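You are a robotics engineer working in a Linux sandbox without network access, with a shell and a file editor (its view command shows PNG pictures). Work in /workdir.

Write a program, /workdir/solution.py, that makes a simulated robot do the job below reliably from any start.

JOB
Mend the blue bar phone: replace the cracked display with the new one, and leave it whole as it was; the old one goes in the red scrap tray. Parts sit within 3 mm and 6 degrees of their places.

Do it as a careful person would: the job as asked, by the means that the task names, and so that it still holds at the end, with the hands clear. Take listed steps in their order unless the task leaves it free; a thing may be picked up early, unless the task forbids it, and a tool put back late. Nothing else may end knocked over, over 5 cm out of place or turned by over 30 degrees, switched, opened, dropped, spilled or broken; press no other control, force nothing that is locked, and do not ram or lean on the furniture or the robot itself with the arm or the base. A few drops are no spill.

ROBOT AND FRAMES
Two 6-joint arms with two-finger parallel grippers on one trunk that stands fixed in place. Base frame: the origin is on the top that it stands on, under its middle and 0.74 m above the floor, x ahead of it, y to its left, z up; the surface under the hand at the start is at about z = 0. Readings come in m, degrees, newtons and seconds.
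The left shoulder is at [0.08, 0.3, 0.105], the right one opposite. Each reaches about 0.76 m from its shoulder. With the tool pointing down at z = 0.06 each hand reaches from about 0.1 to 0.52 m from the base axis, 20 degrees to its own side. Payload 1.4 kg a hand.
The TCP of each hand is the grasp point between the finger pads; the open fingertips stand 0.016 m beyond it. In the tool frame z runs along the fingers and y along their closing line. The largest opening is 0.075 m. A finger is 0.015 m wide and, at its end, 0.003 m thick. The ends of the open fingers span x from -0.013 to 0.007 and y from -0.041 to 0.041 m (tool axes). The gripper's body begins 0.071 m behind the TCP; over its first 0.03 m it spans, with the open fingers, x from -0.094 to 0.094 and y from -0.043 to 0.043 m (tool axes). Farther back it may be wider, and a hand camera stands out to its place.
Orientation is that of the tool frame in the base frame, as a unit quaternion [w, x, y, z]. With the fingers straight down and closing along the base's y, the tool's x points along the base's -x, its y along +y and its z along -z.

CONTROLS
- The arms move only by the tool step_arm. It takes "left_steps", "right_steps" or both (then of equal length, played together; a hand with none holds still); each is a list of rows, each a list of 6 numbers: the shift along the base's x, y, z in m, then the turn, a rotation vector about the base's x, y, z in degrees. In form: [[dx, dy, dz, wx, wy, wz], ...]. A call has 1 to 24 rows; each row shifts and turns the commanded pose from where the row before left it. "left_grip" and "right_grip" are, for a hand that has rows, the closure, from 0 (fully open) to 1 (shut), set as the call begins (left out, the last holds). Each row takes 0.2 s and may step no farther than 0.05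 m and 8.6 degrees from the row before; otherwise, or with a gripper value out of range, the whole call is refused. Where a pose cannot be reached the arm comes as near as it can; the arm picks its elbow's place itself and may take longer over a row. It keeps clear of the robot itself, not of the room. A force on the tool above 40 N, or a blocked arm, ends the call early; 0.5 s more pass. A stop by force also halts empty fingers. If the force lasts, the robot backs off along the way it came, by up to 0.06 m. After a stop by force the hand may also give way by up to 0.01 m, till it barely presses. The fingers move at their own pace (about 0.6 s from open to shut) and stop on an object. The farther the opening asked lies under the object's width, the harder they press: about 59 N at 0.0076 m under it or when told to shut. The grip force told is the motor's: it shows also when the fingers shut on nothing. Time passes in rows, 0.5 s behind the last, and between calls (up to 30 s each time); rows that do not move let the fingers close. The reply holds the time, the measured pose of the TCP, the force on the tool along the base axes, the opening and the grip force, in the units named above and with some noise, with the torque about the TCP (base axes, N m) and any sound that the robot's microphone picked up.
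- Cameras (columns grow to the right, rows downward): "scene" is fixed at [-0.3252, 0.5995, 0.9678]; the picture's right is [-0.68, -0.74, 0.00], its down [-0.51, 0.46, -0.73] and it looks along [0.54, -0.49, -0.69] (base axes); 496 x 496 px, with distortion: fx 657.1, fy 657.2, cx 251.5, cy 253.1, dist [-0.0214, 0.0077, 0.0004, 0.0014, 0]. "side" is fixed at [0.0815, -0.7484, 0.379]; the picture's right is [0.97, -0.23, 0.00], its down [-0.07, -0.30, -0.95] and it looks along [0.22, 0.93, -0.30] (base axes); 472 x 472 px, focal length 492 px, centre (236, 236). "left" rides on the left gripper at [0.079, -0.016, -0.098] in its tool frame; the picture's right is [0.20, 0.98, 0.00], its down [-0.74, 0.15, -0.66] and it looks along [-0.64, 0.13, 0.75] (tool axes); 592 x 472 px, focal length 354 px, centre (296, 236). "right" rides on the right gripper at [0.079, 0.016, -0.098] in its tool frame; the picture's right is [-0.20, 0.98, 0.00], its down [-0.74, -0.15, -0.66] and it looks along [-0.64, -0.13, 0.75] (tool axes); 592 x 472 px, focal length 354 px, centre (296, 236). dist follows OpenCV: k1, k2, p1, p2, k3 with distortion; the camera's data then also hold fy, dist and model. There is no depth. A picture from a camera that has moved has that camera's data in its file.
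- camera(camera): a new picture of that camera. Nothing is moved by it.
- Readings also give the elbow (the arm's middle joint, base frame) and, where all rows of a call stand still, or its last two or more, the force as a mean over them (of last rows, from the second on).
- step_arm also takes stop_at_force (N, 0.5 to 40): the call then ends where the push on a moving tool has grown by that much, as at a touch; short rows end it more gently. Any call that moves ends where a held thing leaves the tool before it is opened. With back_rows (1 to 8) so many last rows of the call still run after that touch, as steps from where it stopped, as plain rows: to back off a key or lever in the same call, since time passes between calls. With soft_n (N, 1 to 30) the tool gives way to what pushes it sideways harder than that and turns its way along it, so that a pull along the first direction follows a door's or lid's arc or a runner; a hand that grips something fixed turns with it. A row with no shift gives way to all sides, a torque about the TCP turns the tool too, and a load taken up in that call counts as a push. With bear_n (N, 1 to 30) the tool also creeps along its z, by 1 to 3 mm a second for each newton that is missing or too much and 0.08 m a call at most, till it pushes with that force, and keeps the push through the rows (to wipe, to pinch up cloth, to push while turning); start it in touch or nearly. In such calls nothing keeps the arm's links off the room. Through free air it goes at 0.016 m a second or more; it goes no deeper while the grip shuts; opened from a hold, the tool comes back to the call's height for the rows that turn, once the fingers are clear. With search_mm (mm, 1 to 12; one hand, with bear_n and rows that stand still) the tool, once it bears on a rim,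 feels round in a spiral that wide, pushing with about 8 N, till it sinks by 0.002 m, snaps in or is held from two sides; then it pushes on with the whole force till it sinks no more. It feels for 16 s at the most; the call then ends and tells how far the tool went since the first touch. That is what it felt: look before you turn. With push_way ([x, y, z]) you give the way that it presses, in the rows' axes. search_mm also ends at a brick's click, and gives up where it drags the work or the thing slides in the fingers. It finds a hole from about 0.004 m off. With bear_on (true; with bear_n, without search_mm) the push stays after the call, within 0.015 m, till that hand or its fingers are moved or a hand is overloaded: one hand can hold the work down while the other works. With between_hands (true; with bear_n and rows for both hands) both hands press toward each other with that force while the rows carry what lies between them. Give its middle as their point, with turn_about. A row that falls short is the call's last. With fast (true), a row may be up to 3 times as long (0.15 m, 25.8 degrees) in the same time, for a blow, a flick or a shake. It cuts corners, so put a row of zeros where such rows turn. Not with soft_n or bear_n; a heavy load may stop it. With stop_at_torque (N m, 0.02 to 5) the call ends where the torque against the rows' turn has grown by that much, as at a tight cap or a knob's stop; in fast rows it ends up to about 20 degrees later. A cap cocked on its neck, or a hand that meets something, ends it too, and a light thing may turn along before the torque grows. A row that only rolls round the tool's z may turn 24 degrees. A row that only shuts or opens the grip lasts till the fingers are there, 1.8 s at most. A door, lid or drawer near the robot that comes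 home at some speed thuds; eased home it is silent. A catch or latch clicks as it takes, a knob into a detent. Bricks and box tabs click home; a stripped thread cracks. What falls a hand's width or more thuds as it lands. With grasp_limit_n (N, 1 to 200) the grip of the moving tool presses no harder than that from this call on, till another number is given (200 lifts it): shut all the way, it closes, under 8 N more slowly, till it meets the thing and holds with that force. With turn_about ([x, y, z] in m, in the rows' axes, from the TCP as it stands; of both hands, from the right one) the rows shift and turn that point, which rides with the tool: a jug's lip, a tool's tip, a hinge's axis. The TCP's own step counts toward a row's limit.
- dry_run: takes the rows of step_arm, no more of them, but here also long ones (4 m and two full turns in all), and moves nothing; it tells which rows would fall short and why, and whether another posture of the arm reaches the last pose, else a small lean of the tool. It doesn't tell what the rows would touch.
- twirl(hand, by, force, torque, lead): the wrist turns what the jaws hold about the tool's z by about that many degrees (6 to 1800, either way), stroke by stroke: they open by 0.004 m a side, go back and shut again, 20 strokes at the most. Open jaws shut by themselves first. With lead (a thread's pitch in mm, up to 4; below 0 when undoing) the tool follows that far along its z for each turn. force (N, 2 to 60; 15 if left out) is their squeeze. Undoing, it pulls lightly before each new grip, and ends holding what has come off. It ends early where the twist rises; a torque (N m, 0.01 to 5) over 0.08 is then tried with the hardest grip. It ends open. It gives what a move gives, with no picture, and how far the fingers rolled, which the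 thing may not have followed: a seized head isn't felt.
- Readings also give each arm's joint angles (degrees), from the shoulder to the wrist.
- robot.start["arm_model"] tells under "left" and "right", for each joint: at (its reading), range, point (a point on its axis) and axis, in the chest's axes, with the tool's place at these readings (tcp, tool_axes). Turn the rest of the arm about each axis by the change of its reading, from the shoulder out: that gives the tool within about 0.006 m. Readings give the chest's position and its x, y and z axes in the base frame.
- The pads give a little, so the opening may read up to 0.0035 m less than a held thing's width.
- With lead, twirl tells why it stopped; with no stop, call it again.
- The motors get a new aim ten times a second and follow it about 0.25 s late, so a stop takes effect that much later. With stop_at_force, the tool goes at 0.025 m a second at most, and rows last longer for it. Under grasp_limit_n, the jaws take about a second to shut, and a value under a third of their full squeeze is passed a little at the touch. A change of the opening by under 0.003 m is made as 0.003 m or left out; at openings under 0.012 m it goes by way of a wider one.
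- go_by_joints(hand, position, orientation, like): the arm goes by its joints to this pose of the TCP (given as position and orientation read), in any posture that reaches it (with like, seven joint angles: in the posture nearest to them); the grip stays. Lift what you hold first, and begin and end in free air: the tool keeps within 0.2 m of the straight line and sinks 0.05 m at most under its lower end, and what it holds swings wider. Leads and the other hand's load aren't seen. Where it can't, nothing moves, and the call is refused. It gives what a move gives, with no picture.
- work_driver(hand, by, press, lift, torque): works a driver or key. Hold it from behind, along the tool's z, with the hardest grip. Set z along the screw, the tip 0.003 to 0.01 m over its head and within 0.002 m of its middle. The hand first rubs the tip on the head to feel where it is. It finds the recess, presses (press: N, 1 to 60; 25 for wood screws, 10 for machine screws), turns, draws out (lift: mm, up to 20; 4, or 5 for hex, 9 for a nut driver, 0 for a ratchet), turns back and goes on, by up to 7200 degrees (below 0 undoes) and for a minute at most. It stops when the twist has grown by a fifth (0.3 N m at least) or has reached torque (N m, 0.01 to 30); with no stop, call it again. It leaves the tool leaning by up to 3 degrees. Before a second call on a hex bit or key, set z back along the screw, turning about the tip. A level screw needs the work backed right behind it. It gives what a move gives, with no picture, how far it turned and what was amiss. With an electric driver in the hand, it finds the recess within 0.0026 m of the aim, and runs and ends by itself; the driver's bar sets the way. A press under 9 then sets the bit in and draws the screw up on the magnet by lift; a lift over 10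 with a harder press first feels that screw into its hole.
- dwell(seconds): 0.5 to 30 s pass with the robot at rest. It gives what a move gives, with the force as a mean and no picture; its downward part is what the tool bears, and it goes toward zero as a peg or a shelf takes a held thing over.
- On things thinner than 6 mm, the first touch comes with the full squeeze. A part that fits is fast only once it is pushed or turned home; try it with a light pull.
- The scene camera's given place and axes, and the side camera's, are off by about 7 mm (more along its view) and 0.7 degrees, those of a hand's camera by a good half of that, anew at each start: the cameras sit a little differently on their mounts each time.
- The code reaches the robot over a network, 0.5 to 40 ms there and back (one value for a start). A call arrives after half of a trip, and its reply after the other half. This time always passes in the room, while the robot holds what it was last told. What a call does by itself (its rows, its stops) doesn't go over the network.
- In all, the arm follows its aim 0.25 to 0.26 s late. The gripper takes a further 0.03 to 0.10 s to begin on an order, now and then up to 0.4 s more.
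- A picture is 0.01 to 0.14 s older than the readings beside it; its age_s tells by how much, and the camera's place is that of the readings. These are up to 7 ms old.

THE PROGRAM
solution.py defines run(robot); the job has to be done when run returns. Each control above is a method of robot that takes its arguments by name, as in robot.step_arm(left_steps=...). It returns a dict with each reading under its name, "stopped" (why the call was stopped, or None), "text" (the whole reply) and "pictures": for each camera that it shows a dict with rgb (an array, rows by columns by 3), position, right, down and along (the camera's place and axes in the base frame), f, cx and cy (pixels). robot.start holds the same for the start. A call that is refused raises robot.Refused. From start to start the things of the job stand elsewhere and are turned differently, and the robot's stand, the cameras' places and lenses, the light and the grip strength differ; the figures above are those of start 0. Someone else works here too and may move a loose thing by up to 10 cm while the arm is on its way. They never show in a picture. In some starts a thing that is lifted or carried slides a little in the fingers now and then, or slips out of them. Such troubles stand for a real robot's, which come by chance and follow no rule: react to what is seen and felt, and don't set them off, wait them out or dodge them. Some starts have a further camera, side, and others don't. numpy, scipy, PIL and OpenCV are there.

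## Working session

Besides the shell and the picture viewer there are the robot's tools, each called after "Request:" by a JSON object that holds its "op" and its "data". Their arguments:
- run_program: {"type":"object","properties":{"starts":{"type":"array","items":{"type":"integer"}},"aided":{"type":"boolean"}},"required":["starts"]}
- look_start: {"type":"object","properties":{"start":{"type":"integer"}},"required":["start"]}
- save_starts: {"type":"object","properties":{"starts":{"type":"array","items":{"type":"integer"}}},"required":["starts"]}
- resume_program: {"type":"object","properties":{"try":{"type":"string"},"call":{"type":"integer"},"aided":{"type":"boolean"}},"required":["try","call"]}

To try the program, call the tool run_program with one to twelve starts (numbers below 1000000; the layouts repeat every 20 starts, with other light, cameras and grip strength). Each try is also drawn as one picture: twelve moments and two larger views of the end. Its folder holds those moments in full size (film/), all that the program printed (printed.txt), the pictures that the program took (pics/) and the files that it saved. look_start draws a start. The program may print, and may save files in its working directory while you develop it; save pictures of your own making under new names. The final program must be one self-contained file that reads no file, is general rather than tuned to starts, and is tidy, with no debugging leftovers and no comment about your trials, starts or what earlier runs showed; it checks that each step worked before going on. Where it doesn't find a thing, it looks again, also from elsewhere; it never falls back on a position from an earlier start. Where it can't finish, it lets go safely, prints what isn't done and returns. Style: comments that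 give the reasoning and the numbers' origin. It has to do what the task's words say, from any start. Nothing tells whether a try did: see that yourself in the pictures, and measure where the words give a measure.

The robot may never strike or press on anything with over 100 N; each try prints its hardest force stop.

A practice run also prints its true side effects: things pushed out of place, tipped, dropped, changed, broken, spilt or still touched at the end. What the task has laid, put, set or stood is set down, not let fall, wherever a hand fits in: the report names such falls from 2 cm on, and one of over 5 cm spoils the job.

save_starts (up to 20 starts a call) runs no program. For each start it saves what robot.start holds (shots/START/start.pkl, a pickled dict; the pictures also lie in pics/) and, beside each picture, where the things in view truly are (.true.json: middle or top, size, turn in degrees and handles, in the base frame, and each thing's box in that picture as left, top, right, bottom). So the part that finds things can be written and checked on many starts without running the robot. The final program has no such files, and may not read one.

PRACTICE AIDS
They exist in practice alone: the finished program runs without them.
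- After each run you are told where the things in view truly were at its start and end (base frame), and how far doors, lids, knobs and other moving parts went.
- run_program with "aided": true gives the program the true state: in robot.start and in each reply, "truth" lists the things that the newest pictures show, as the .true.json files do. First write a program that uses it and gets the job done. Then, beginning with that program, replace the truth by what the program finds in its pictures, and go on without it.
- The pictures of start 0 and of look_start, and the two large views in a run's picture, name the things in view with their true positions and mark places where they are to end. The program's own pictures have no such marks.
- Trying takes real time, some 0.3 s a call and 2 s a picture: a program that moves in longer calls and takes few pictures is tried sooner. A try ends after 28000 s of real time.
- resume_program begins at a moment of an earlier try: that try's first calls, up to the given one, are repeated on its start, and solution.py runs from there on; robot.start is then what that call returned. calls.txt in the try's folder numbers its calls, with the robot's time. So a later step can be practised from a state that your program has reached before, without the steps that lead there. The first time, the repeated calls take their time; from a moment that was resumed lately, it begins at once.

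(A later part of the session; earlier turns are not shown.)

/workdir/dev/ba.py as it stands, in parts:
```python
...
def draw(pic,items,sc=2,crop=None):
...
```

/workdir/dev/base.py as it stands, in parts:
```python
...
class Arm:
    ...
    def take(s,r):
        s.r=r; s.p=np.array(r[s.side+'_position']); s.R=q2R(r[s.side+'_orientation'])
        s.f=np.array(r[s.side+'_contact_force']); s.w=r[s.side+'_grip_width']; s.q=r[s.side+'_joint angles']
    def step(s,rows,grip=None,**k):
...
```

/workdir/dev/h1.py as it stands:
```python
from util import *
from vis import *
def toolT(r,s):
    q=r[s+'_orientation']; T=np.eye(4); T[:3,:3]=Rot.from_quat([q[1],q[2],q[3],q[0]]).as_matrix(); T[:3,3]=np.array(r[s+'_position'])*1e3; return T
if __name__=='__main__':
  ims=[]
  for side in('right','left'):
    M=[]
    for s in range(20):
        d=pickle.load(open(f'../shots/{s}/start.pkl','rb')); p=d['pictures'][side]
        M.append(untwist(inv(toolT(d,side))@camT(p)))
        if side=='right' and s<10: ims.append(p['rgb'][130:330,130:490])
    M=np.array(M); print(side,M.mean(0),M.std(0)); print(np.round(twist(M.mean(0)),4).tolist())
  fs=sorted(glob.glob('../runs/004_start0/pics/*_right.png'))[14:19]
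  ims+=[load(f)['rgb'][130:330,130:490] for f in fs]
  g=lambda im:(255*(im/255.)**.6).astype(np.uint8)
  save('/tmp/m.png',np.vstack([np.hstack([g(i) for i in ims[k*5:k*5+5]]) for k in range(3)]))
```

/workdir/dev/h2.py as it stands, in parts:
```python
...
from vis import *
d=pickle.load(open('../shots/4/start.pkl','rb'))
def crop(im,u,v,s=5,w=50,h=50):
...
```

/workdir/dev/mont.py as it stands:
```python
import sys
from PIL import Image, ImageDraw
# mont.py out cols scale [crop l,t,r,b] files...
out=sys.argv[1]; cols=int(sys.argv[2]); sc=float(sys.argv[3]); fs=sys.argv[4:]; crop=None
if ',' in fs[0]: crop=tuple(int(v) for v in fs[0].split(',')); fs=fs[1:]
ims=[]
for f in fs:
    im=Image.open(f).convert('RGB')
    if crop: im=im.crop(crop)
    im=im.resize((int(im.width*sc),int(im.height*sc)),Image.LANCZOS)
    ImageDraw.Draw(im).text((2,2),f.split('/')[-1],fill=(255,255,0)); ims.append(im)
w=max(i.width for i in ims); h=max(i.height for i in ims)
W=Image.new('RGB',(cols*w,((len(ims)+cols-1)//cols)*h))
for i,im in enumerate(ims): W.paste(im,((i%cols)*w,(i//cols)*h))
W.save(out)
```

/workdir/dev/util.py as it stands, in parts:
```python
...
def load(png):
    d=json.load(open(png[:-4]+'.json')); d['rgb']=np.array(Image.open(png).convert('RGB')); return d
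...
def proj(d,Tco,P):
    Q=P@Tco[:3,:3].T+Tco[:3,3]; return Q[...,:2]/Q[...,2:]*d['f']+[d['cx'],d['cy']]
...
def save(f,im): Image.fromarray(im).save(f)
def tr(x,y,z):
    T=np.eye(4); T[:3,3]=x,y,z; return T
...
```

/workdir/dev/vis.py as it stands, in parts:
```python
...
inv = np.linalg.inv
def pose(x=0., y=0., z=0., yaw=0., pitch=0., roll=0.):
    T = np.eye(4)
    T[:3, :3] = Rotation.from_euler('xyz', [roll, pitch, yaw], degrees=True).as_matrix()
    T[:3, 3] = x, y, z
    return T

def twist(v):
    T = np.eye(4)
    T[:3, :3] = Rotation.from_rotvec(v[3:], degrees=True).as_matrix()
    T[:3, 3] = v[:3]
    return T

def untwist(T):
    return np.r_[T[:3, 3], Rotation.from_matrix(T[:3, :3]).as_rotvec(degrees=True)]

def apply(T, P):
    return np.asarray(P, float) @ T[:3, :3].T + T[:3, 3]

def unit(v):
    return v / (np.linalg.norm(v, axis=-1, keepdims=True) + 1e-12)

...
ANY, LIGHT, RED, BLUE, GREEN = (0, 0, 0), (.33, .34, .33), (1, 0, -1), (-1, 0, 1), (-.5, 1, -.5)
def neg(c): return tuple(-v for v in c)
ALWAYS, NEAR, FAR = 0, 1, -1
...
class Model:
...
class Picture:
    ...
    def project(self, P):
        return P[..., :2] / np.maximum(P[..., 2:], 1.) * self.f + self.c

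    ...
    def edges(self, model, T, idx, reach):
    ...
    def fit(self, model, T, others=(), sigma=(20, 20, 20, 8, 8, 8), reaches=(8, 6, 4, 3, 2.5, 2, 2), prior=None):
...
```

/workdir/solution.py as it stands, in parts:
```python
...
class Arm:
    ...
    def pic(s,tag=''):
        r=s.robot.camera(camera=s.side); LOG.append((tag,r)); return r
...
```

View /tmp/m.png

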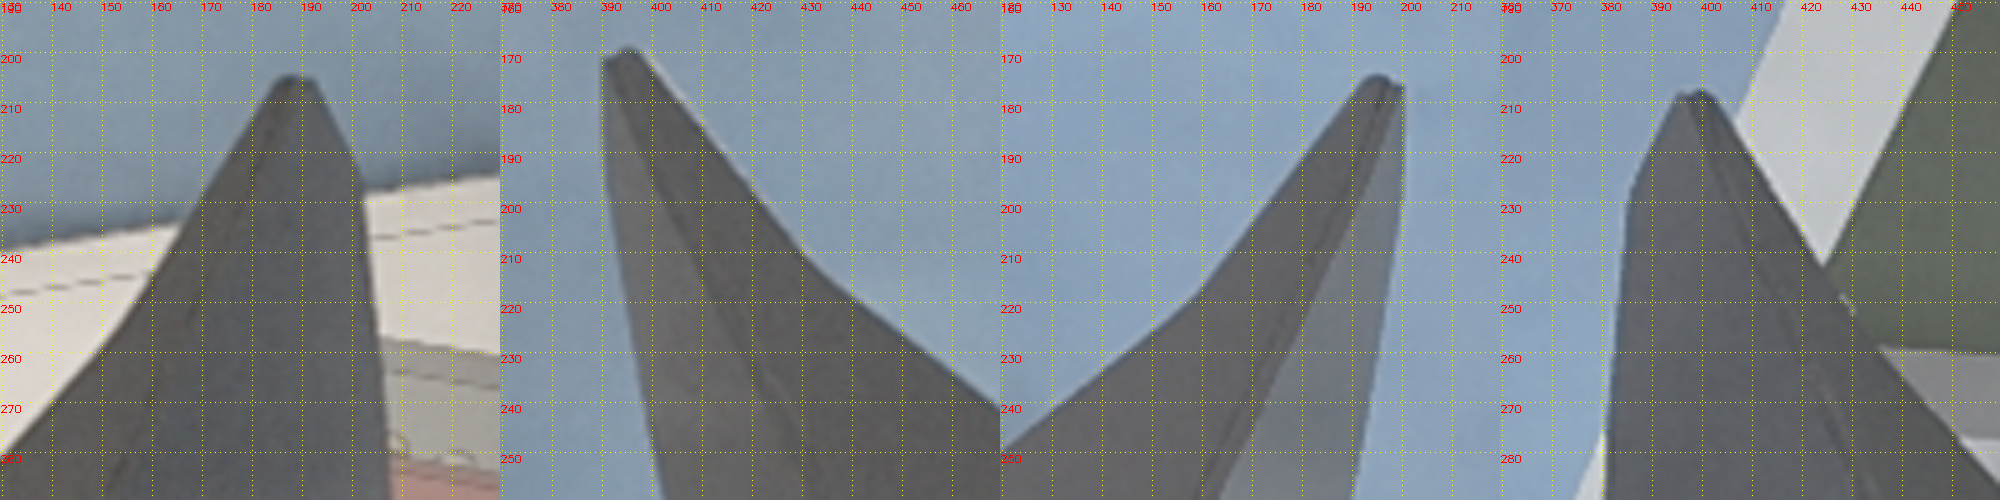

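```bash
cd /workdir/dev && cat > h3.py <<'EOF'
from ba import *
from h1 import toolT
def mount(side):
    s=1 if side=='right' else -1
    T=np.eye(4); M=np.array([[-0.203*s,-0.7388,-0.6426],[0.9792,-0.153*s,-0.1335*s],[0,-0.6564,0.7544]]); u,_,v=np.linalg.svd(M); T[:3,:3]=u@v; T[:3,3]=78.6,16.4*s,-98.2; return T
def fingers(V,w):
    m=Model.__new__(Model); m.solids=(); P=[];Tn=[];G=[]
    ns=(10,16,3,8,16)
    for s in(1,-1):
        W=(V+[0,w/2,0])*[1,s,1]
        for i,n in enumerate(ns):
            t=(np.arange(n)+1)/(n+1); P.append(W[i]+t[:,None]*(W[i+1]-W[i])); Tn.append(np.tile(unit(W[i+1]-W[i])*-s,(n,1))); G+=[i]*n
    m.P=np.concatenate(P); m.tangent=np.concatenate(Tn); m.N=m.P*0; m.colour=np.tile(neg(LIGHT),(len(m.P),1)); m.side=np.zeros(len(m.P)); m.group=np.array(G); return m
if __name__=='__main__':
    # rough triangulation from start 4 right
    d=pickle.load(open('../shots/4/start.pkl','rb'))['pictures']['right']
    A=[(130,280),(155,253),(185,205.5),(192.5,205.5),(202,225),(207,290)]; B=[(470,241),(432,213),(397.5,169.5),(390.5,172),(391,193),(402,260)]
    M=mount('right'); V=[]
    for a,b in zip(A,B):
        f=lambda v:np.r_[proj(d,inv(M),(v+[0,37.45,0])*[1,-1,1])-a,proj(d,inv(M),v+[0,37.45,0])-b]
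        r=least_squares(f,np.zeros(3)); V.append(r.x); print(r.x,r.fun)
    V=np.array(V)
    items=[]
    for s in range(20):
        D=pickle.load(open(f'../shots/{s}/start.pkl','rb'))
        for side in('right','left'): items.append((Picture(D['pictures'][side]),side,D[side+'_grip_width']*1e3,(s,side)))
    fs=sorted(glob.glob('../runs/004_start0/pics/*_right.png'))[14:18]
    for f,w in zip(fs,(74.9,56.0,38.1,18.9)): items.append((Picture(load(f)),'right',w,(0,'right')))
    X={}
    for p,side,w,key in items:
        if key in X: continue
        m=fingers(V,w); T0=inv(mount(side)); best=(0,)
        for dx in(-4,0,4):
          for dy in(-4,0,4):
            T,sc,_,_=p.fit(m,T0@tr(dx,dy,0),sigma=(4,4,4,.3,.3,.3),prior=T0,reaches=(8,6,4,3,2))
            if sc>best[0]: best=(sc,T)
        X[key]=untwist(inv(mount(side))@inv(best[1]))
    keys=list(X); x=np.r_[V.ravel(),np.concatenate([X[k] for k in keys])]
    for reach in(3,2,2):
        obs=[]
        get=lambda x,key,side:inv(mount(side)@twist(x[18+6*keys.index(key):][:6]))
        for p,side,w,key in items:
            m=fingers(x[:18].reshape(6,3),w); obs.append(p.edges(m,get(x,key,side),np.arange(len(m.P)),reach))
        def res(x):
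            V=x[:18].reshape(6,3); R=[]; ms={}
            for (p,side,w,key),(hit,out,wt) in zip(items,obs):
                m=ms.setdefault(w,None) or fingers(V,w); ms[w]=m
                r=((p.project(apply(get(x,key,side),m.P))-hit)*out).sum(1)*np.sqrt(wt); R.append(np.arctan(r/.6)*.6/.5*(3 if w<70 else 1))
            Y=x[18:].reshape(-1,6); R.append((Y/[2.5,2.5,2.5,.25,.25,.25]).ravel()); R.append(V[3:5,1]*30); R.append((V-V0).ravel()*.1)
            return np.concatenate(R)
        V0=x[:18].reshape(6,3).copy()
        r=least_squares(res,x,max_nfev=6); x=r.x; print(np.median(abs(r.fun))*.5)
    print(x[:18].reshape(6,3)); Y=x[18:].reshape(-1,6); print(Y.mean(0),Y.std(0)); print(Y[:6])
    pickle.dump((x[:18].reshape(6,3),dict(zip(keys,Y))),open('h3.pkl','wb'))
    V=x[:18].reshape(6,3)
    save('/tmp/m.png',np.vstack([np.hstack([draw(items[i][0],[(fingers(V,items[i][2]),get(x,items[i][3],items[i][1]),())],2,(120,150,490,310)) for i in r]) for r in((8,9),(41,43))]))
EOF
time python3 h3.py
```

```text
[  9.24  11.3  -27.7 ] [ 0.83  5.64 -0.73 -4.95]
[ 13.63   3.52 -20.48] [ 0.3   1.88 -0.27 -1.69]
[14.63 -0.94  2.06] [ 0.11  0.63 -0.1  -0.58]
[13.45 -2.99  3.11] [ 0.1   0.56 -0.09 -0.52]
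[ 4.75 -3.05  3.1 ] [-0.04 -0.25  0.04  0.23]
[ -8.48  -3.83 -16.7 ] [-0.18 -1.29  0.17  1.19]
0.0
0.0
0.0
[[ -5.86  35.71 -52.25]
 [  9.16   5.97 -20.73]
 [ 10.43   0.8    5.02]
 [  6.89  -0.01  10.3 ]
 [ -1.37  -0.03  10.29]
 [-16.89  -3.95 -23.24]]
[-0.07 -0.    0.02  0.01 -0.    0.  ] [3.32 2.22 2.19 0.09 0.11 0.18]
[[-2.95 -1.15 -0.15  0.02 -0.46  0.52]
 [ 2.67  3.42 -1.33 -0.08  0.08 -0.16]
 [ 1.64  5.03  2.76 -0.2   0.04 -0.27]
 [ 3.25 -1.53 -0.11  0.04  0.04 -0.11]
 [-2.97  0.07 -3.2  -0.05 -0.03  0.02]
 [-3.71 -3.5   1.04  0.07 -0.09 -0.1 ]]
real	0m23.649s
user	0m26.057s
sys	0m0.542s
```

View /tmp/m.png

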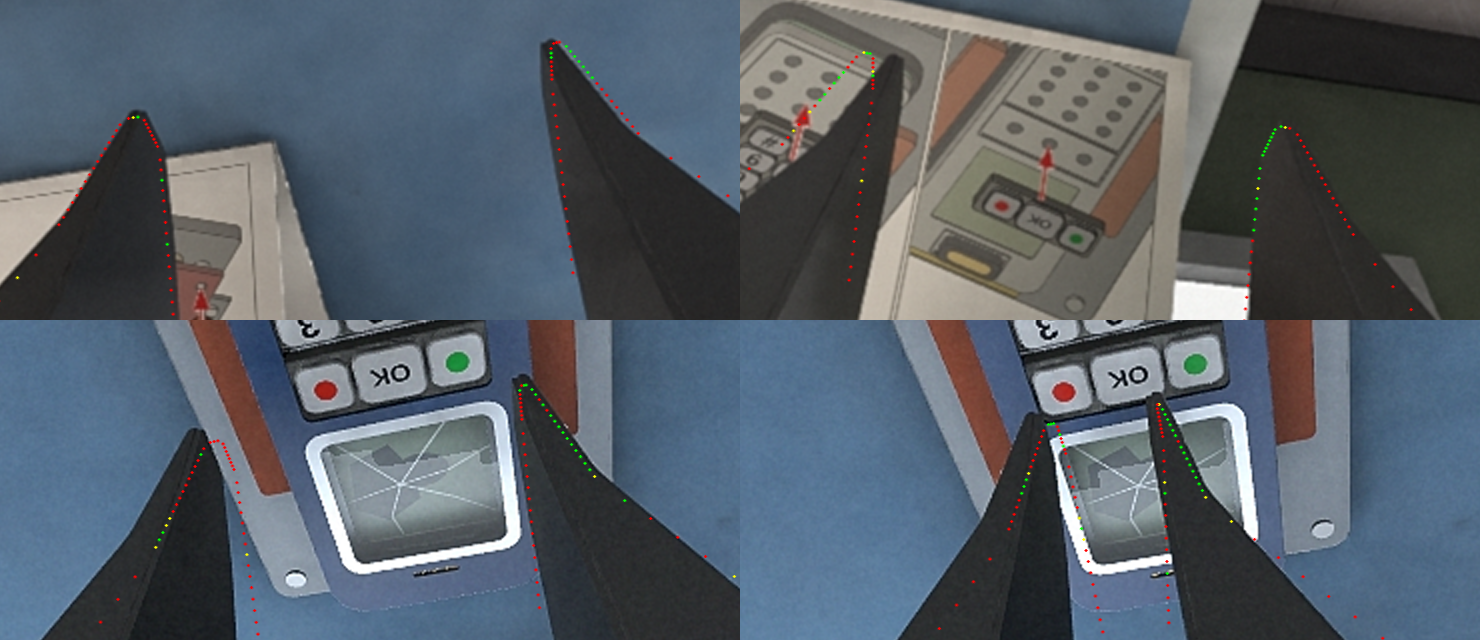

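```bash
cd /workdir/dev && python3 - <<'EOF'
s=open('h3.py').read()
s=s.replace("unit(W[i+1]-W[i])*-s","unit(W[i+1]-W[i])*s")
s=s.replace("""    for a,b in zip(A,B):
        f=lambda v:np.r_[proj(d,inv(M),(v+[0,37.45,0])*[1,-1,1])-a,proj(d,inv(M),v+[0,37.45,0])-b]
""","""    v=np.array([2.5,0,16]); r=least_squares(lambda t:np.r_[proj(d,inv(M@twist(np.r_[t,0,0,0])),(v+[0,37.45,0])*[1,-1,1])-A[3],proj(d,inv(M@twist(np.r_[t,0,0,0])),v+[0,37.45,0])-B[3]],np.zeros(3)); print(r.x,r.fun); M=M@twist(np.r_[r.x,0,0,0])
    for i,(a,b) in enumerate(zip(A,B)):
        f=lambda v:np.r_[proj(d,inv(M),(v+[0,37.45,0])*[1,-1,1])-a,(proj(d,inv(M),v+[0,37.45,0])-b)*([1,.01] if i in(0,5) else 1),(v[1]*3 if i>2 else (v[0]-8)*.3 if i==0 else 0)]
""")
open('h3.py','w').write(s)
EOF
time python3 h3.py
```

```text
[2.47 1.01 6.3 ] [ 0.1   0.56 -0.09 -0.52]
[ -0.97  16.05 -15.89] [-0.61 -0.03 -0.46 -0.12 -2.69]
[ 2.69  7.07 -9.64] [ 0.3   1.88 -0.27 -1.69  0.  ]
[ 3.78  2.23 14.85] [ 0.11  0.63 -0.1  -0.58  0.  ]
[ 2.5  0.  16. ] [ 0.1   0.56 -0.09 -0.52  0.  ]
[-7.05 -0.01 16.11] [-0.01 -0.25  0.11  0.22 -0.04]
[-23.13  -0.27  -4.41] [ 0.5  -0.3   1.33  0.02 -0.81]
0.10116478809912055
0.07420009331985805
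0.07269148305124226
[[ 10.94  -4.42  -8.89]
 [  4.97   7.63 -11.06]
 [  5.6    2.47  15.48]
 [  4.58   0.04  15.59]
 [ -5.55  -0.01  15.43]
 [-23.92   0.03  -4.6 ]]
[ 0.36 -0.07 -0.05 -0.03  0.   -0.  ] [2.57 2.23 3.64 0.1  0.16 0.25]
[[-1.06 -1.54  8.79  0.1   0.05 -0.57]
 [-0.97  1.65 -1.33 -0.06  0.14  0.08]
 [-1.59  3.36 -4.94 -0.06 -0.16 -0.18]
 [-1.43 -1.64  1.31 -0.15  0.1   0.6 ]
 [ 1.26  2.62 -2.9  -0.08 -0.03  0.01]
 [-0.49  0.19 -0.91 -0.08  0.19  0.  ]]
real	0m20.854s
user	0m24.344s
sys	0m0.339s
```

View /tmp/m.png

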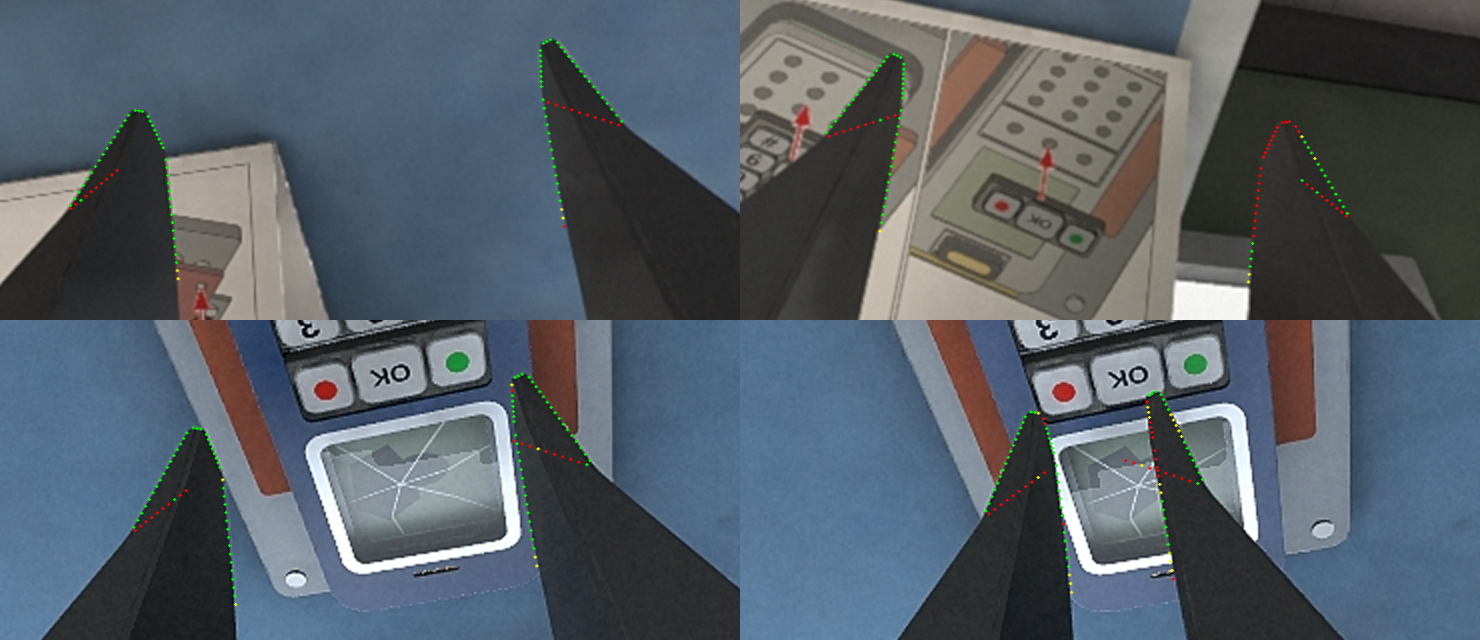

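```bash
cd /workdir/dev && cat > arm.py <<'EOF'
import pickle
from scipy.spatial.transform import Rotation
DOWN = pose(pitch=180)
FINGER = np.array([[5.0, 7.63, -11.06+.5], [5.6, 2.47, 15.48+.5], [4.58, 0, 15.59+.5], [-5.55, 0, 15.43+.5], [-23.92, 0, -4.6+.5]])
def mount(side):
    s=1 if side=='right' else -1
    T=np.eye(4); M=np.array([[-0.203*s,-0.7388,-0.6426],[0.9792,-0.153*s,-0.1335*s],[0,-0.6564,0.7544]]); u,_,v=np.linalg.svd(M); T[:3,:3]=u@v; T[:3,3]=78.6,16.4*s,-98.2; return T
def fingers(w):
    m=Model.__new__(Model); m.solids=(); P=[];Tn=[]
    for s in(1,-1):
        W=(FINGER+[0,w/2,0])*[1,s,1]
        for i,n in enumerate((16,3,8,14)):
            t=(np.arange(n)+1)/(n+1); P.append(W[i]+t[:,None]*(W[i+1]-W[i])); Tn.append(np.tile(unit(W[i+1]-W[i])*s,(n,1)))
    m.P=np.concatenate(P); m.tangent=np.concatenate(Tn); m.N=m.P*0; m.colour=np.tile(neg(LIGHT),(len(m.P),1)); m.side=np.zeros(len(m.P)); m.group=m.side; return m
def maskfingers(pic,mnt,w):
    for s in(1,-1):
        W=(np.r_[[[12,42,-42],[12,60,-50]][::-1],FINGER,[[-50,0,-45],[-20,30,-70]]]+[0,w/2,0])*[1,s,1]
        cv2.fillPoly(pic.mask,[pic.project(apply(inv(mnt),W)).round().astype(np.int32)],1)
    pic.mask[420:]=1
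    pic.mask=cv2.dilate(pic.mask,np.ones((7,7),np.uint8))
PLATE=(0,0,149.1,99.6,6.2); RAILS=[(0,b*34.75,59.1,10.9,2.3) for b in(1,-1)]; COVERB=(0,0,126,56,10.6)
HOLDER=Model('holder',[(PLATE,7.6,ANY,ALWAYS)]+[((a*66.26,b*42.17,5.9,5.9,2.95),9.1,LIGHT,ALWAYS) for a in(1,-1) for b in(1,-1)]+[(r,13.2,RED,FAR) for r in RAILS],[(COVERB,8,28.5)]+[(r,8,13.2) for r in RAILS])
COVER=Model('cover',[(COVERB,28.5,ANY,ALWAYS),((25.8,0,44.5,44.6,5.5),28.85,RED,ALWAYS),((25.8,0,37.9,38,3.25),28.85,neg(LIGHT),ALWAYS)])
def join(*ms):
    m=Model.__new__(Model)
    for k in('P','N','colour','side','group','tangent'): setattr(m,k,np.concatenate([getattr(x,k) for x in ms]))
    m.solids=[s for x in ms for s in x.solids]; return m
PHONE=join(HOLDER,COVER)
D=[]
def diff(A,B):
    return np.r_[A[:3,3]-B[:3,3],Rotation.from_matrix(A[:3,:3]@B[:3,:3].T).as_rotvec(degrees=True)]
def plus(T,d):
    X=T.copy(); X[:3,3]+=d[:3]; X[:3,:3]=Rotation.from_rotvec(d[3:],degrees=True).as_matrix()@T[:3,:3]; return X
class Hand:
    def __init__(s,robot,side):
        s.robot=robot; s.side=side; s.take(robot.start); s.cmd=s.read.copy(); s.err=np.zeros(6); s.mount=mount(side)
    def take(s,r):
        s.r=r; q=r[s.side+'_orientation']; s.read=np.eye(4); s.read[:3,:3]=Rotation.from_quat(q[1:]+q[:1]).as_matrix(); s.read[:3,3]=np.array(r[s.side+'_position'])*1e3
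        s.force=np.array(r[s.side+'_contact_force']); s.width=r[s.side+'_grip_width']*1e3; s.q=np.array(r[s.side+'_joint angles']); s.squeeze=r[s.side+'_grip_force']
    @property
    def true(s): return plus(s.read,s.err)
    def step(s,rows,width=None,**k):
        a={s.side+'_steps':[[float(v) for v in np.r_[r[:3]/1e3,r[3:]]] for r in np.array(rows,float)]}
        if width is not None: a[s.side+'_grip']=float(np.clip(1-width/75,0,1))
        r=s.robot.step_arm(**a,**k); s.take(r)
        for row in np.array(rows,float): s.cmd=plus(s.cmd,row)
        if r['stopped'] or 'out of reach' in r['text'] or 'short' in r['text']:
            print('   !!',r['stopped'],[l for l in r['text'].split('\n') if 'short' in l]); s.cmd=s.read.copy()
        ex=[l for l in r['text'].split('\n') if not l.startswith(('left_','right_','clock','chest','right joints','left joints'))]
        if ex: print('   >>',ex)
        return r
    def move(s,d,ds=25,da=6,**k):
        n=int(max(1,np.ceil(np.linalg.norm(d[:3])/ds),np.ceil(np.linalg.norm(d[3:])/da)))
        rows=[np.array(d)/n]*n+[np.zeros(6)]
        for i in range(0,len(rows),24):
            r=s.step(rows[i:i+24],**k)
            if r['stopped']: break
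        return r
    def go(s,T,**k): return s.move(diff(plus(T,-s.err),s.cmd),**k)
    def trim(s,T,tol=.5,n=8):
        for i in range(n):
            d=diff(T,s.true)
            if np.linalg.norm(d[:2])<tol and abs(d[2])<2*tol and np.linalg.norm(d[3:])<.6: break
            s.step([d*.8])
        print('   trim',i,diff(T,s.true))
    def show(s,t=''):
        print(t,'t',s.r['clock'],'true',diff(s.true,s.H@DOWN),'lag',diff(s.read,s.cmd),'f',s.force,'w',s.width,'sq',s.squeeze)
    def snap(s,tag=''):
        r=s.robot.camera(camera=s.side); d=r['pictures'][s.side]; p=Picture(d); maskfingers(p,s.mount,s.width)
        D.append(dict(tag=tag,pic=d,read=s.read.copy(),cmd=s.cmd.copy(),true=s.true,mount=s.mount,width=s.width,q=s.q,force=s.force,truth=r.get('truth'),side=s.side)); return p
    def calibrate(s):
        p=s.snap('cal'); p.mask[:]=0; m=fingers(s.width); T0=inv(mount(s.side)); best=(0,)
        for dx in(-4,0,4):
          for dy in(-4,0,4):
            T,sc,_,_=p.fit(m,tr3(dx,dy,0)@T0,sigma=(4,4,4,.3,.3,.3),prior=T0,reaches=(8,6,4,3,2))
            if sc>best[0]: best=(sc,T)
        s.mount=inv(best[1]); print('mount',best[0],untwist(T0@s.mount))
    def sight(s,model,wide=False,tag=''):
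        p=s.snap(tag); T0=inv(s.true@s.mount)@s.H; best=(0,)
        for dx,dy in ([(a,b) for a in(-8,-4,0,4,8) for b in(-8,-4,0,4,8)] if wide else [(0,0)]):
            T,sc,_,_=p.fit(model,T0@tr3(dx,dy,0),reaches=(8,6,4,3,2,2) if wide else (5,4,3,2,2))
            if sc>best[0]: best=(sc,T)
        s.err=diff(s.H@inv(s.mount@best[1]),s.read); D[-1]['true']=s.true; D[-1]['T']=best[1]; print('   sight %.2f'%best[0],'err',s.err); return p
def tr3(x,y,z): return pose(x,y,z)
def truth(r,*names):
    for t in r['truth']:
        if t['name'] in names: print('   T',t['name'],t['centre'],t['yaw'],t['tilt'],t['foot_top_z'])
def dump(): pickle.dump(D,open('D.pkl','wb'))
np.set_printoptions(suppress=True,linewidth=200,precision=1)
EOF
cat > e1.py <<'EOF'
def run(robot):
    h=Hand(robot,'right'); h.H=H=pose(356,-130,0)
    at=lambda x,y,z:H@pose(x,y,z)@DOWN
    h.go(at(-20,0,80)); h.calibrate(); h.sight(PHONE,True); h.show()
    h.go(at(0,0,55)); h.sight(PHONE); h.trim(at(0,0,55)); h.show()
    h.go(at(0,0,35),ds=8); h.sight(PHONE); h.trim(at(0,0,35)); h.sight(PHONE); h.show('down')
    h.step([np.zeros(6)]*3,width=0,grasp_limit_n=30); h.sight(PHONE); h.show('shut')
    for i in range(8):
        r=h.move(np.array([0,0,2.5,0,0,0])); h.sight(HOLDER); h.show('lift'); truth({'truth':D[-1]['truth']},'blue front cover','rear housing')
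    dump()
EOF
cat vis.py arm.py e1.py > ../solution.py
```

```text
(no output)
```

Request:
{"op": "run_program", "data": {"starts": [0], "aided": true}}

```text
start 0: the program ran to its end; ended at 28 s after 42 calls; force stops 0; side effects: bar cover is still touched; picture: runs/006_start0/film.png
truly, at the start (base frame, m): new display middle [0.388, 0.01, 0.003], turned 46.0 degrees; call key strip middle [0.35, -0.13, 0.026], turned -90.0 degrees; number keypad middle [0.32, -0.13, 0.026], turned -90.0 degrees; rear housing middle [0.356, -0.13, 0.014], turned -90.0 degrees; steel inner frame middle [0.356, -0.13, 0.02], turned -90.0 degrees; blue front cover middle [0.356, -0.13, 0.023], turned -90.0 degrees; cracked display middle [0.38, -0.13, 0.019], turned -90.0 degrees; scrap tray top [0.218, 0.088, 0.004], turned -115.0 degrees; gold phone body middle [0.296, -0.53, 0.004], turned -90.0 degrees; red scrap tray middle [0.218, 0.088, 0.01], turned -115.0 degrees; red pressure plate middle [0.451, -0.57, 0.017], turned 0.0 degrees; screen press leaflet middle [0.619, -0.545, 0.133], turned -90.0 degrees; bar phone leaflet middle [0.617, 0.025, 0.133], turned -89.0 degrees; new white screen middle [0.296, -0.62, 0.015], turned -90.0 degrees; screen rest middle [0.296, -0.62, 0.007], turned -90.0 degrees
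truly, at the end (base frame, m): new display middle [0.388, 0.01, 0.003], turned 46.0 degrees; earpiece middle [0.408, -0.13, 0.025], turned -90.0 degrees; call key strip middle [0.35, -0.13, 0.026], turned -90.0 degrees; number keypad middle [0.32, -0.13, 0.026], turned -90.0 degrees; rear housing middle [0.356, -0.13, 0.014], turned -90.0 degrees; steel inner frame middle [0.356, -0.13, 0.02], turned -90.0 degrees; blue front cover middle [0.357, -0.13, 0.041], turned -90.0 degrees; cracked display middle [0.38, -0.13, 0.019], turned -90.0 degrees; scrap tray top [0.218, 0.088, 0.004], turned -115.0 degrees; red scrap tray middle [0.218, 0.088, 0.01], turned -115.0 degrees; bar phone leaflet middle [0.617, 0.025, 0.133], turned -89.0 degrees; gold phone body middle [0.296, -0.53, 0.004], turned -90.0 degrees
1.9 -3.1  0.6  1.4 -1.5]
lift t 20.9 true [ 1.6 -1.2 36.9 -0.9  0.5  0.1] lag [-0.2 -2.8 -4.4 -0.9  0.2  0.2] f [-0.7 -0.3 -2.7] w 55.599999999999994 sq 27.4
   T rear housing [0.356, -0.13, 0.014] -90.0 0 [0.008, 0.019]
   T blue front cover [0.356, -0.13, 0.023] -90.0 0 [0.016, 0.029]
   sight 0.92 err [ 1.  -2.  -3.3  0.7  1.4 -1.4]
lift t 21.9 true [ 1.9 -1.3 36.9 -0.7  0.6  0.2] lag [-0.6 -2.8 -6.7 -0.9  0.3  0.2] f [-1.4  0.3 -3.3] w 55.599999999999994 sq 27.1
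   T rear housing [0.356, -0.13, 0.014] -90.0 0 [0.008, 0.019]
   T blue front cover [0.356, -0.13, 0.023] -90.0 0 [0.016, 0.029]
   >> ['heard: pop']
   sight 0.93 err [ 1.7 -2.4 -2.9  1.2  1.6 -1.4]
lift t 22.9 true [ 4.1 -1.  41.5 -0.2  0.7  0.2] lag [ 0.9 -2.1 -5.  -0.8  0.2  0.2] f [-0.5 -1.2 -0.4] w 55.599999999999994 sq 27.3
   T rear housing [0.356, -0.13, 0.014] -90.0 0 [0.008, 0.019]
   T blue front cover [0.357, -0.129, 0.027] -90.0 0 [0.021, 0.033]
   sight 0.96 err [ 1.5 -2.4 -3.   1.5  1.7 -1.4]
lift t 23.9 true [ 3.7 -1.4 44.5 -0.   0.8  0.2] lag [ 0.7 -2.5 -4.4 -0.9  0.2  0.2] f [ 0.5  0.2 -1.4] w 55.599999999999994 sq 27.7
   T rear housing [0.356, -0.13, 0.014] -90.0 0 [0.008, 0.019]
   T blue front cover [0.357, -0.13, 0.03] -90.0 0 [0.024, 0.036]
   sight 0.91 err [ 1.6 -2.1 -3.2  1.   1.8 -1.5]
lift t 24.9 true [ 3.5 -1.1 47.5 -0.5  0.9  0.1] lag [ 0.4 -2.5 -3.7 -0.9  0.2  0.2] f [-0.6 -0.4 -1. ] w 55.599999999999994 sq 27.5
   T rear housing [0.356, -0.13, 0.014] -90.0 0 [0.008, 0.019]
   T blue front cover [0.357, -0.13, 0.033] -90.0 0 [0.027, 0.039]
   sight 0.79 err [ 1.8 -3.7 -2.8  2.4  1.6 -1.3]
lift t 25.9 true [ 3.7 -2.6 50.2  0.9  0.8  0.2] lag [ 0.4 -2.4 -3.9 -0.9  0.3  0.1] f [-0.8 -0.3 -1.1] w 55.599999999999994 sq 27.9
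   T rear housing [0.356, -0.13, 0.014] -90.0 0 [0.008, 0.019]
   T blue front cover [0.357, -0.13, 0.035] -90.0 0 [0.029, 0.042]
   sight 0.79 err [ 2.3 -4.  -2.8  2.4  1.7 -1.4]
lift t 26.9 true [ 4.1 -2.5 53.1  1.   0.8  0.1] lag [ 0.3 -2.  -3.5 -0.9  0.2  0.1] f [ 0.3  0.3 -0.2] w 55.599999999999994 sq 26.9
   T rear housing [0.356, -0.13, 0.014] -90.0 0 [0.008, 0.019]
   T blue front cover [0.357, -0.13, 0.038] -90.0 0 [0.032, 0.044]
   sight 0.78 err [ 1.5 -3.7 -2.5  2.5  1.6 -1.3]
lift t 27.9 true [ 3.6 -2.5 56.3  1.   0.7  0.2] lag [ 0.6 -2.3 -3.1 -0.9  0.2  0.1] f [-0.6 -1.4 -0.8] w 55.599999999999994 sq 27.5
   T rear housing [0.356, -0.13, 0.014] -90.0 0 [0.008, 0.019]
   T blue front cover [0.357, -0.13, 0.041] -90.0 0 [0.035, 0.048]
```

```bash
cd /workdir/runs/006_start0; head -22 printed.txt; ls; cd pics;  python3 /workdir/dev/mont.py /tmp/m.png 3 1.5 100,0,500,360 $(ls *_right.png | sed -n '4p;6p;7p;10p;11p;15p')
```

```text
mount 0.5609756097560976 [ 0.7 -1.1  4.8  0.1 -0.1 -0.1]
   sight 0.99 err [-0.4 -2.4 -2.7  1.3  0.9 -1.4]
 t 2.4 true [-21.9  -2.8  77.9   1.5   1.   -1. ] lag [-1.5 -0.4  0.6  0.2  0.1  0.3] f [0.4 0.3 0.2] w 74.89999999999999 sq 0.1
   sight 0.96 err [-0.5 -2.  -2.8  1.5  0.8 -1.1]
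   trim 7 [-0.7 -0.6 -0.3 -0.2  0.4 -0. ]
 t 10.5 true [ 0.7  0.6 55.3  0.2 -0.4  0. ] lag [-0.3  0.5 -2.4 -0.3 -0.  -0. ] f [1.8 2.  0.5] w 74.89999999999999 sq 0.0
   sight 0.94 err [-0.9 -2.5 -2.8  1.2  0.8 -1.2]
   trim 7 [ 0.3  0.3 -0.2  0.  -0.1  0.1]
   sight 0.95 err [-0.3 -2.5 -3.4  1.2  0.7 -1.1]
down t 17.9 true [ 0.3 -0.3 34.6 -0.  -0.  -0. ] lag [-0.9 -1.3 -3.9 -0.7  0.4 -0.3] f [-0.4  0.7  0.1] w 74.89999999999999 sq 0.0
   sight 0.91 err [-0.5 -2.8 -3.2  1.1  0.8 -1.2]
shut t 19.9 true [ 0.9 -1.7 36.7 -0.3 -0.2  0.4] lag [-0.1 -2.4 -2.  -0.8  0.1  0.2] f [ 0.9 -0.5  0.5] w 55.599999999999994 sq 27.1
   sight 0.94 err [ 0.3 -1.9 -3.1  0.6  1.4 -1.5]
lift t 20.9 true [ 1.6 -1.2 36.9 -0.9  0.5  0.1] lag [-0.2 -2.8 -4.4 -0.9  0.2  0.2] f [-0.7 -0.3 -2.7] w 55.599999999999994 sq 27.4
   T rear housing [0.356, -0.13, 0.014] -90.0 0 [0.008, 0.019]
   T blue front cover [0.356, -0.13, 0.023] -90.0 0 [0.016, 0.029]
   sight 0.92 err [ 1.  -2.  -3.3  0.7  1.4 -1.4]
lift t 21.9 true [ 1.9 -1.3 36.9 -0.7  0.6  0.2] lag [-0.6 -2.8 -6.7 -0.9  0.3  0.2] f [-1.4  0.3 -3.3] w 55.599999999999994 sq 27.1
   T rear housing [0.356, -0.13, 0.014] -90.0 0 [0.008, 0.019]
   T blue front cover [0.356, -0.13, 0.023] -90.0 0 [0.016, 0.029]
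   >> ['heard: pop']
   sight 0.93 err [ 1.7 -2.4 -2.9  1.2  1.6 -1.4]
D.pkl
calls.txt
film
film.png
pics
printed.txt
solution.py
```

View /tmp/m.png

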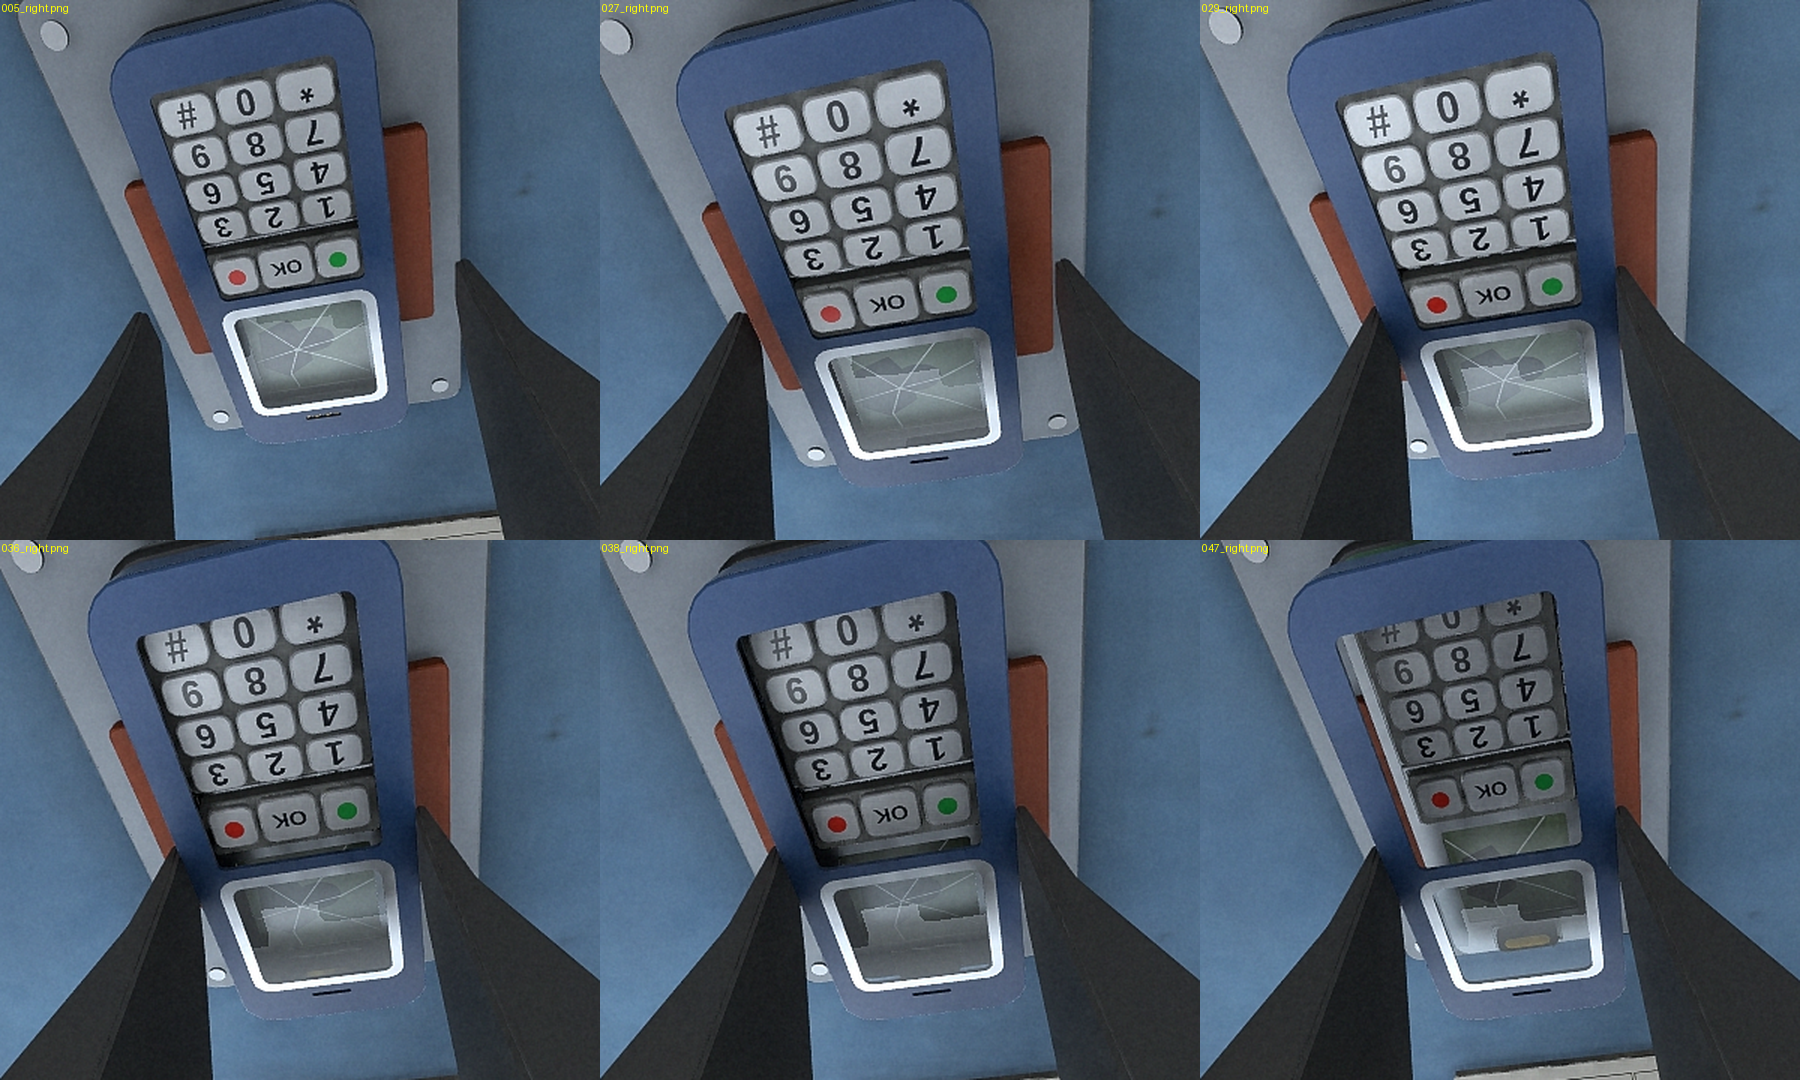

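```bash
cd /workdir/dev && python3 - <<'EOF'
s=open('arm.py').read()
s=s.replace("""        for dx in(-4,0,4):
          for dy in(-4,0,4):
            T,sc,_,_=p.fit(m,tr3(dx,dy,0)@T0,sigma=(4,4,4,.3,.3,.3),prior=T0,reaches=(8,6,4,3,2))""","""        for dx,dy,dz in [(a,b,c) for a in(-4,0,4) for b in (-4,0,4) for c in(-8,0,8)]:
            T,sc,_,_=p.fit(m,tr3(dx,dy,dz)@T0,sigma=(4,4,4,.3,.3,.3),prior=T0,reaches=(8,6,4,3,2))""")
open('arm.py','w').write(s)
EOF
cat > e1.py <<'EOF'
def views(h,at,model,tag,x0=0,y0=0):
    for x,y,z,yaw,pit,rol in[(-25,0,70,0,0,0),(0,0,55,0,15,0),(-45,0,55,0,-20,0),(30,0,55,0,10,0),(0,-40,60,90,0,0),(0,-35,50,90,0,22),(0,35,60,-80,0,0),(-20,0,70,0,0,0)]:
        h.go(h.H@pose(x+x0,y+y0,z)@pose(pitch=pit,roll=rol)@pose(yaw=yaw)@DOWN)
        if model: h.sight(model,True,tag)
        else: h.snap(tag)
ALL=('blue front cover','rear housing','steel inner frame','number keypad','call key strip','earpiece','cracked display','new display')
def run(robot):
    h=Hand(robot,'right'); h.H=H=pose(356,-130,0)
    at=lambda x,y,z:H@pose(x,y,z)@DOWN
    Z=[np.zeros(6)]
    h.go(at(-100,-70,60)); h.calibrate()
    h.go(at(-20,0,80)); h.sight(PHONE,True); h.show()
    h.go(at(0,0,55)); h.sight(PHONE)
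    h.go(at(0,0,34),ds=8); h.sight(PHONE); h.trim(at(0,0,35),1); h.show('down')
    h.step(Z*3,width=0,grasp_limit_n=30); h.show('shut')
    h.move(np.array([0,0,30,0,0,0]),ds=4); h.sight(PHONE,tag='coverheld')
    h.go(at(-60,-100,60)); h.go(at(-60,-100,24))
    h.move(np.array([0,0,-15,0,0,0]),ds=1.5,stop_at_force=4); h.show('cover down')
    h.step(Z*3,width=70); h.move(np.array([0,0,40,0,0,0])); h.step(Z*2,width=75); h.snap('covertable'); truth(D[-1],*ALL)
    HOLDER.solids[0]=(COVERB,8,23)
    views(h,at,HOLDER,'frame')
    h.go(at(-10,0,55)); h.sight(HOLDER)
    h.go(at(-10,0,35),ds=8); h.sight(HOLDER); h.trim(at(-10,0,35.5),1); h.sight(HOLDER); h.show('down')
    h.step(Z*3,width=0,grasp_limit_n=30); h.sight(HOLDER,tag='frameshut'); h.show('shut')
    for i in range(6):
        r=h.move(np.array([0,0,3,0,0,0])); h.sight(HOLDER,tag='framelift'); h.show('lift'); truth(D[-1],*ALL[1:3])
    truth(D[-1],*ALL)
    dump()
EOF
cat vis.py arm.py e1.py > ../solution.py
```

```text
(no output)
```

Request:
{"op": "run_program", "data": {"starts": [0], "aided": true}}

```text
start 0: the program ran to its end; ended at 67 s after 66 calls; force stops 0; side effects: bar frame is still touched; picture: runs/007_start0/film.png
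truly, at the start (base frame, m): new display middle [0.388, 0.01, 0.003], turned 46.0 degrees; call key strip middle [0.35, -0.13, 0.026], turned -90.0 degrees; number keypad middle [0.32, -0.13, 0.026], turned -90.0 degrees; rear housing middle [0.356, -0.13, 0.014], turned -90.0 degrees; steel inner frame middle [0.356, -0.13, 0.02], turned -90.0 degrees; blue front cover middle [0.356, -0.13, 0.023], turned -90.0 degrees; cracked display middle [0.38, -0.13, 0.019], turned -90.0 degrees; scrap tray top [0.218, 0.088, 0.004], turned -115.0 degrees; gold phone body middle [0.296, -0.53, 0.004], turned -90.0 degrees; red scrap tray middle [0.218, 0.088, 0.01], turned -115.0 degrees; red pressure plate middle [0.451, -0.57, 0.017], turned 0.0 degrees; screen press leaflet middle [0.619, -0.545, 0.133], turned -90.0 degrees; bar phone leaflet middle [0.617, 0.025, 0.133], turned -89.0 degrees; new white screen middle [0.296, -0.62, 0.015], turned -90.0 degrees; screen rest middle [0.296, -0.62, 0.007], turned -90.0 degrees
truly, at the end (base frame, m): new display middle [0.388, 0.01, 0.003], turned 46.0 degrees; earpiece middle [0.408, -0.13, 0.038], turned -90.0 degrees; call key strip middle [0.35, -0.13, 0.04], turned -90.0 degrees; number keypad middle [0.32, -0.13, 0.04], turned -90.0 degrees; rear housing middle [0.356, -0.13, 0.014], turned -90.0 degrees; steel inner frame middle [0.356, -0.13, 0.034], turned -90.0 degrees; blue front cover middle [0.293, -0.226, 0.006], turned -90.0 degrees; cracked display middle [0.38, -0.13, 0.019], turned -90.0 degrees; scrap tray top [0.218, 0.088, 0.004], turned -115.0 degrees; red scrap tray middle [0.218, 0.088, 0.01], turned -115.0 degrees; bar phone leaflet middle [0.617, 0.025, 0.133], turned -89.0 degrees; gold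 phone body middle [0.296, -0.53, 0.004], turned -90.0 degrees
5 sq 0.1
   sight 0.91 err [-2.4 -0.5  1.   1.6  1.6 -1.7]
shut t 61.0 true [-8.5 -0.1 35.5  0.6  0.5 -0.3] lag [-1.8 -0.1 -0.5 -0.   0.3 -0.1] f [-0.7 -0.2 -0.9] w 50.4 sq 27.2
   >> ['heard: pop']
   sight 0.90 err [-1.9 -0.8  1.   1.7  1.5 -1.8]
lift t 62.0 true [-9.  -0.3 35.9  0.5  0.6 -0.3] lag [-2.8  0.  -3.1 -0.1  0.5  0. ] f [-1.  -1.9  0.7] w 50.4 sq 27.7
   T rear housing [0.356, -0.13, 0.014] -90.0 0 [0.008, 0.019]
   T steel inner frame [0.355, -0.13, 0.02] -90.0 0 [0.016, 0.024]
   sight 0.94 err [-2.1  0.2  0.9  0.9  1.3 -1.8]
lift t 63.0 true [-8.8  0.4 39.5 -0.4  0.5 -0.4] lag [-2.4 -0.3 -2.4 -0.2  0.6 -0.1] f [ 0.4 -0.6  0.3] w 50.4 sq 27.6
   T rear housing [0.356, -0.13, 0.014] -90.0 0 [0.008, 0.019]
   T steel inner frame [0.356, -0.13, 0.024] -90.0 0 [0.02, 0.028]
   sight 0.97 err [-1.7 -0.6  1.1  1.   1.3 -2. ]
lift t 64.0 true [-9.   0.2 41.8 -0.3  0.6 -0.4] lag [-3.   0.3 -3.3 -0.2  0.7  0.1] f [-2.6 -1.  -1.5] w 50.4 sq 27.9
   T rear housing [0.356, -0.13, 0.014] -90.0 0 [0.008, 0.019]
   T steel inner frame [0.355, -0.13, 0.026] -90.0 0 [0.022, 0.03]
   sight 0.95 err [-1.9  0.2  0.8  0.9  1.3 -1.9]
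lift t 65.0 true [-8.4  0.5 44.8 -0.3  0.5 -0.4] lag [-2.2 -0.2 -3.  -0.1  0.6  0. ] f [ 0.5 -0.2  0.1] w 50.4 sq 27.6
   T rear housing [0.356, -0.13, 0.014] -90.0 0 [0.008, 0.019]
   T steel inner frame [0.356, -0.13, 0.029] -90.0 0 [0.025, 0.033]
   sight 0.95 err [-1.8 -0.5  1.1  1.   1.3 -1.8]
lift t 66.0 true [-8.3  0.5 47.6 -0.1  0.5 -0.3] lag [-2.2  0.5 -3.5 -0.1  0.6  0. ] f [ 0.2  0.6 -0.8] w 50.4 sq 27.7
   T rear housing [0.356, -0.13, 0.014] -90.0 0 [0.008, 0.019]
   T steel inner frame [0.356, -0.13, 0.032] -90.0 0 [0.028, 0.036]
   sight 0.95 err [-2.   0.   1.1  0.9  1.4 -1.9]
lift t 67.0 true [-8.5  0.5 49.6 -0.4  0.7 -0.4] lag [-2.2  0.  -4.5 -0.2  0.7  0. ] f [ 0.1 -0.2 -0.9] w 50.4 sq 27.8
   T rear housing [0.356, -0.13, 0.014] -90.0 0 [0.008, 0.019]
   T steel inner frame [0.356, -0.13, 0.034] -90.0 1 [0.029, 0.038]
   T new display [0.388, 0.01, 0.003] 46.0 0 [0.0, 0.006]
   T earpiece [0.408, -0.13, 0.038] -90.0 1 [0.036, 0.041]
   T call key strip [0.35, -0.13, 0.04] -90.0 1 [0.036, 0.043]
   T number keypad [0.32, -0.13, 0.04] -90.0 1 [0.036, 0.044]
   T rear housing [0.356, -0.13, 0.014] -90.0 0 [0.008, 0.019]
   T steel inner frame [0.356, -0.13, 0.034] -90.0 1 [0.029, 0.038]
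   T blue front cover [0.293, -0.226, 0.006] -90.0 0 [0.0, 0.012]
   T cracked display [0.38, -0.13, 0.019] -90.0 0 [0.016, 0.022]
```

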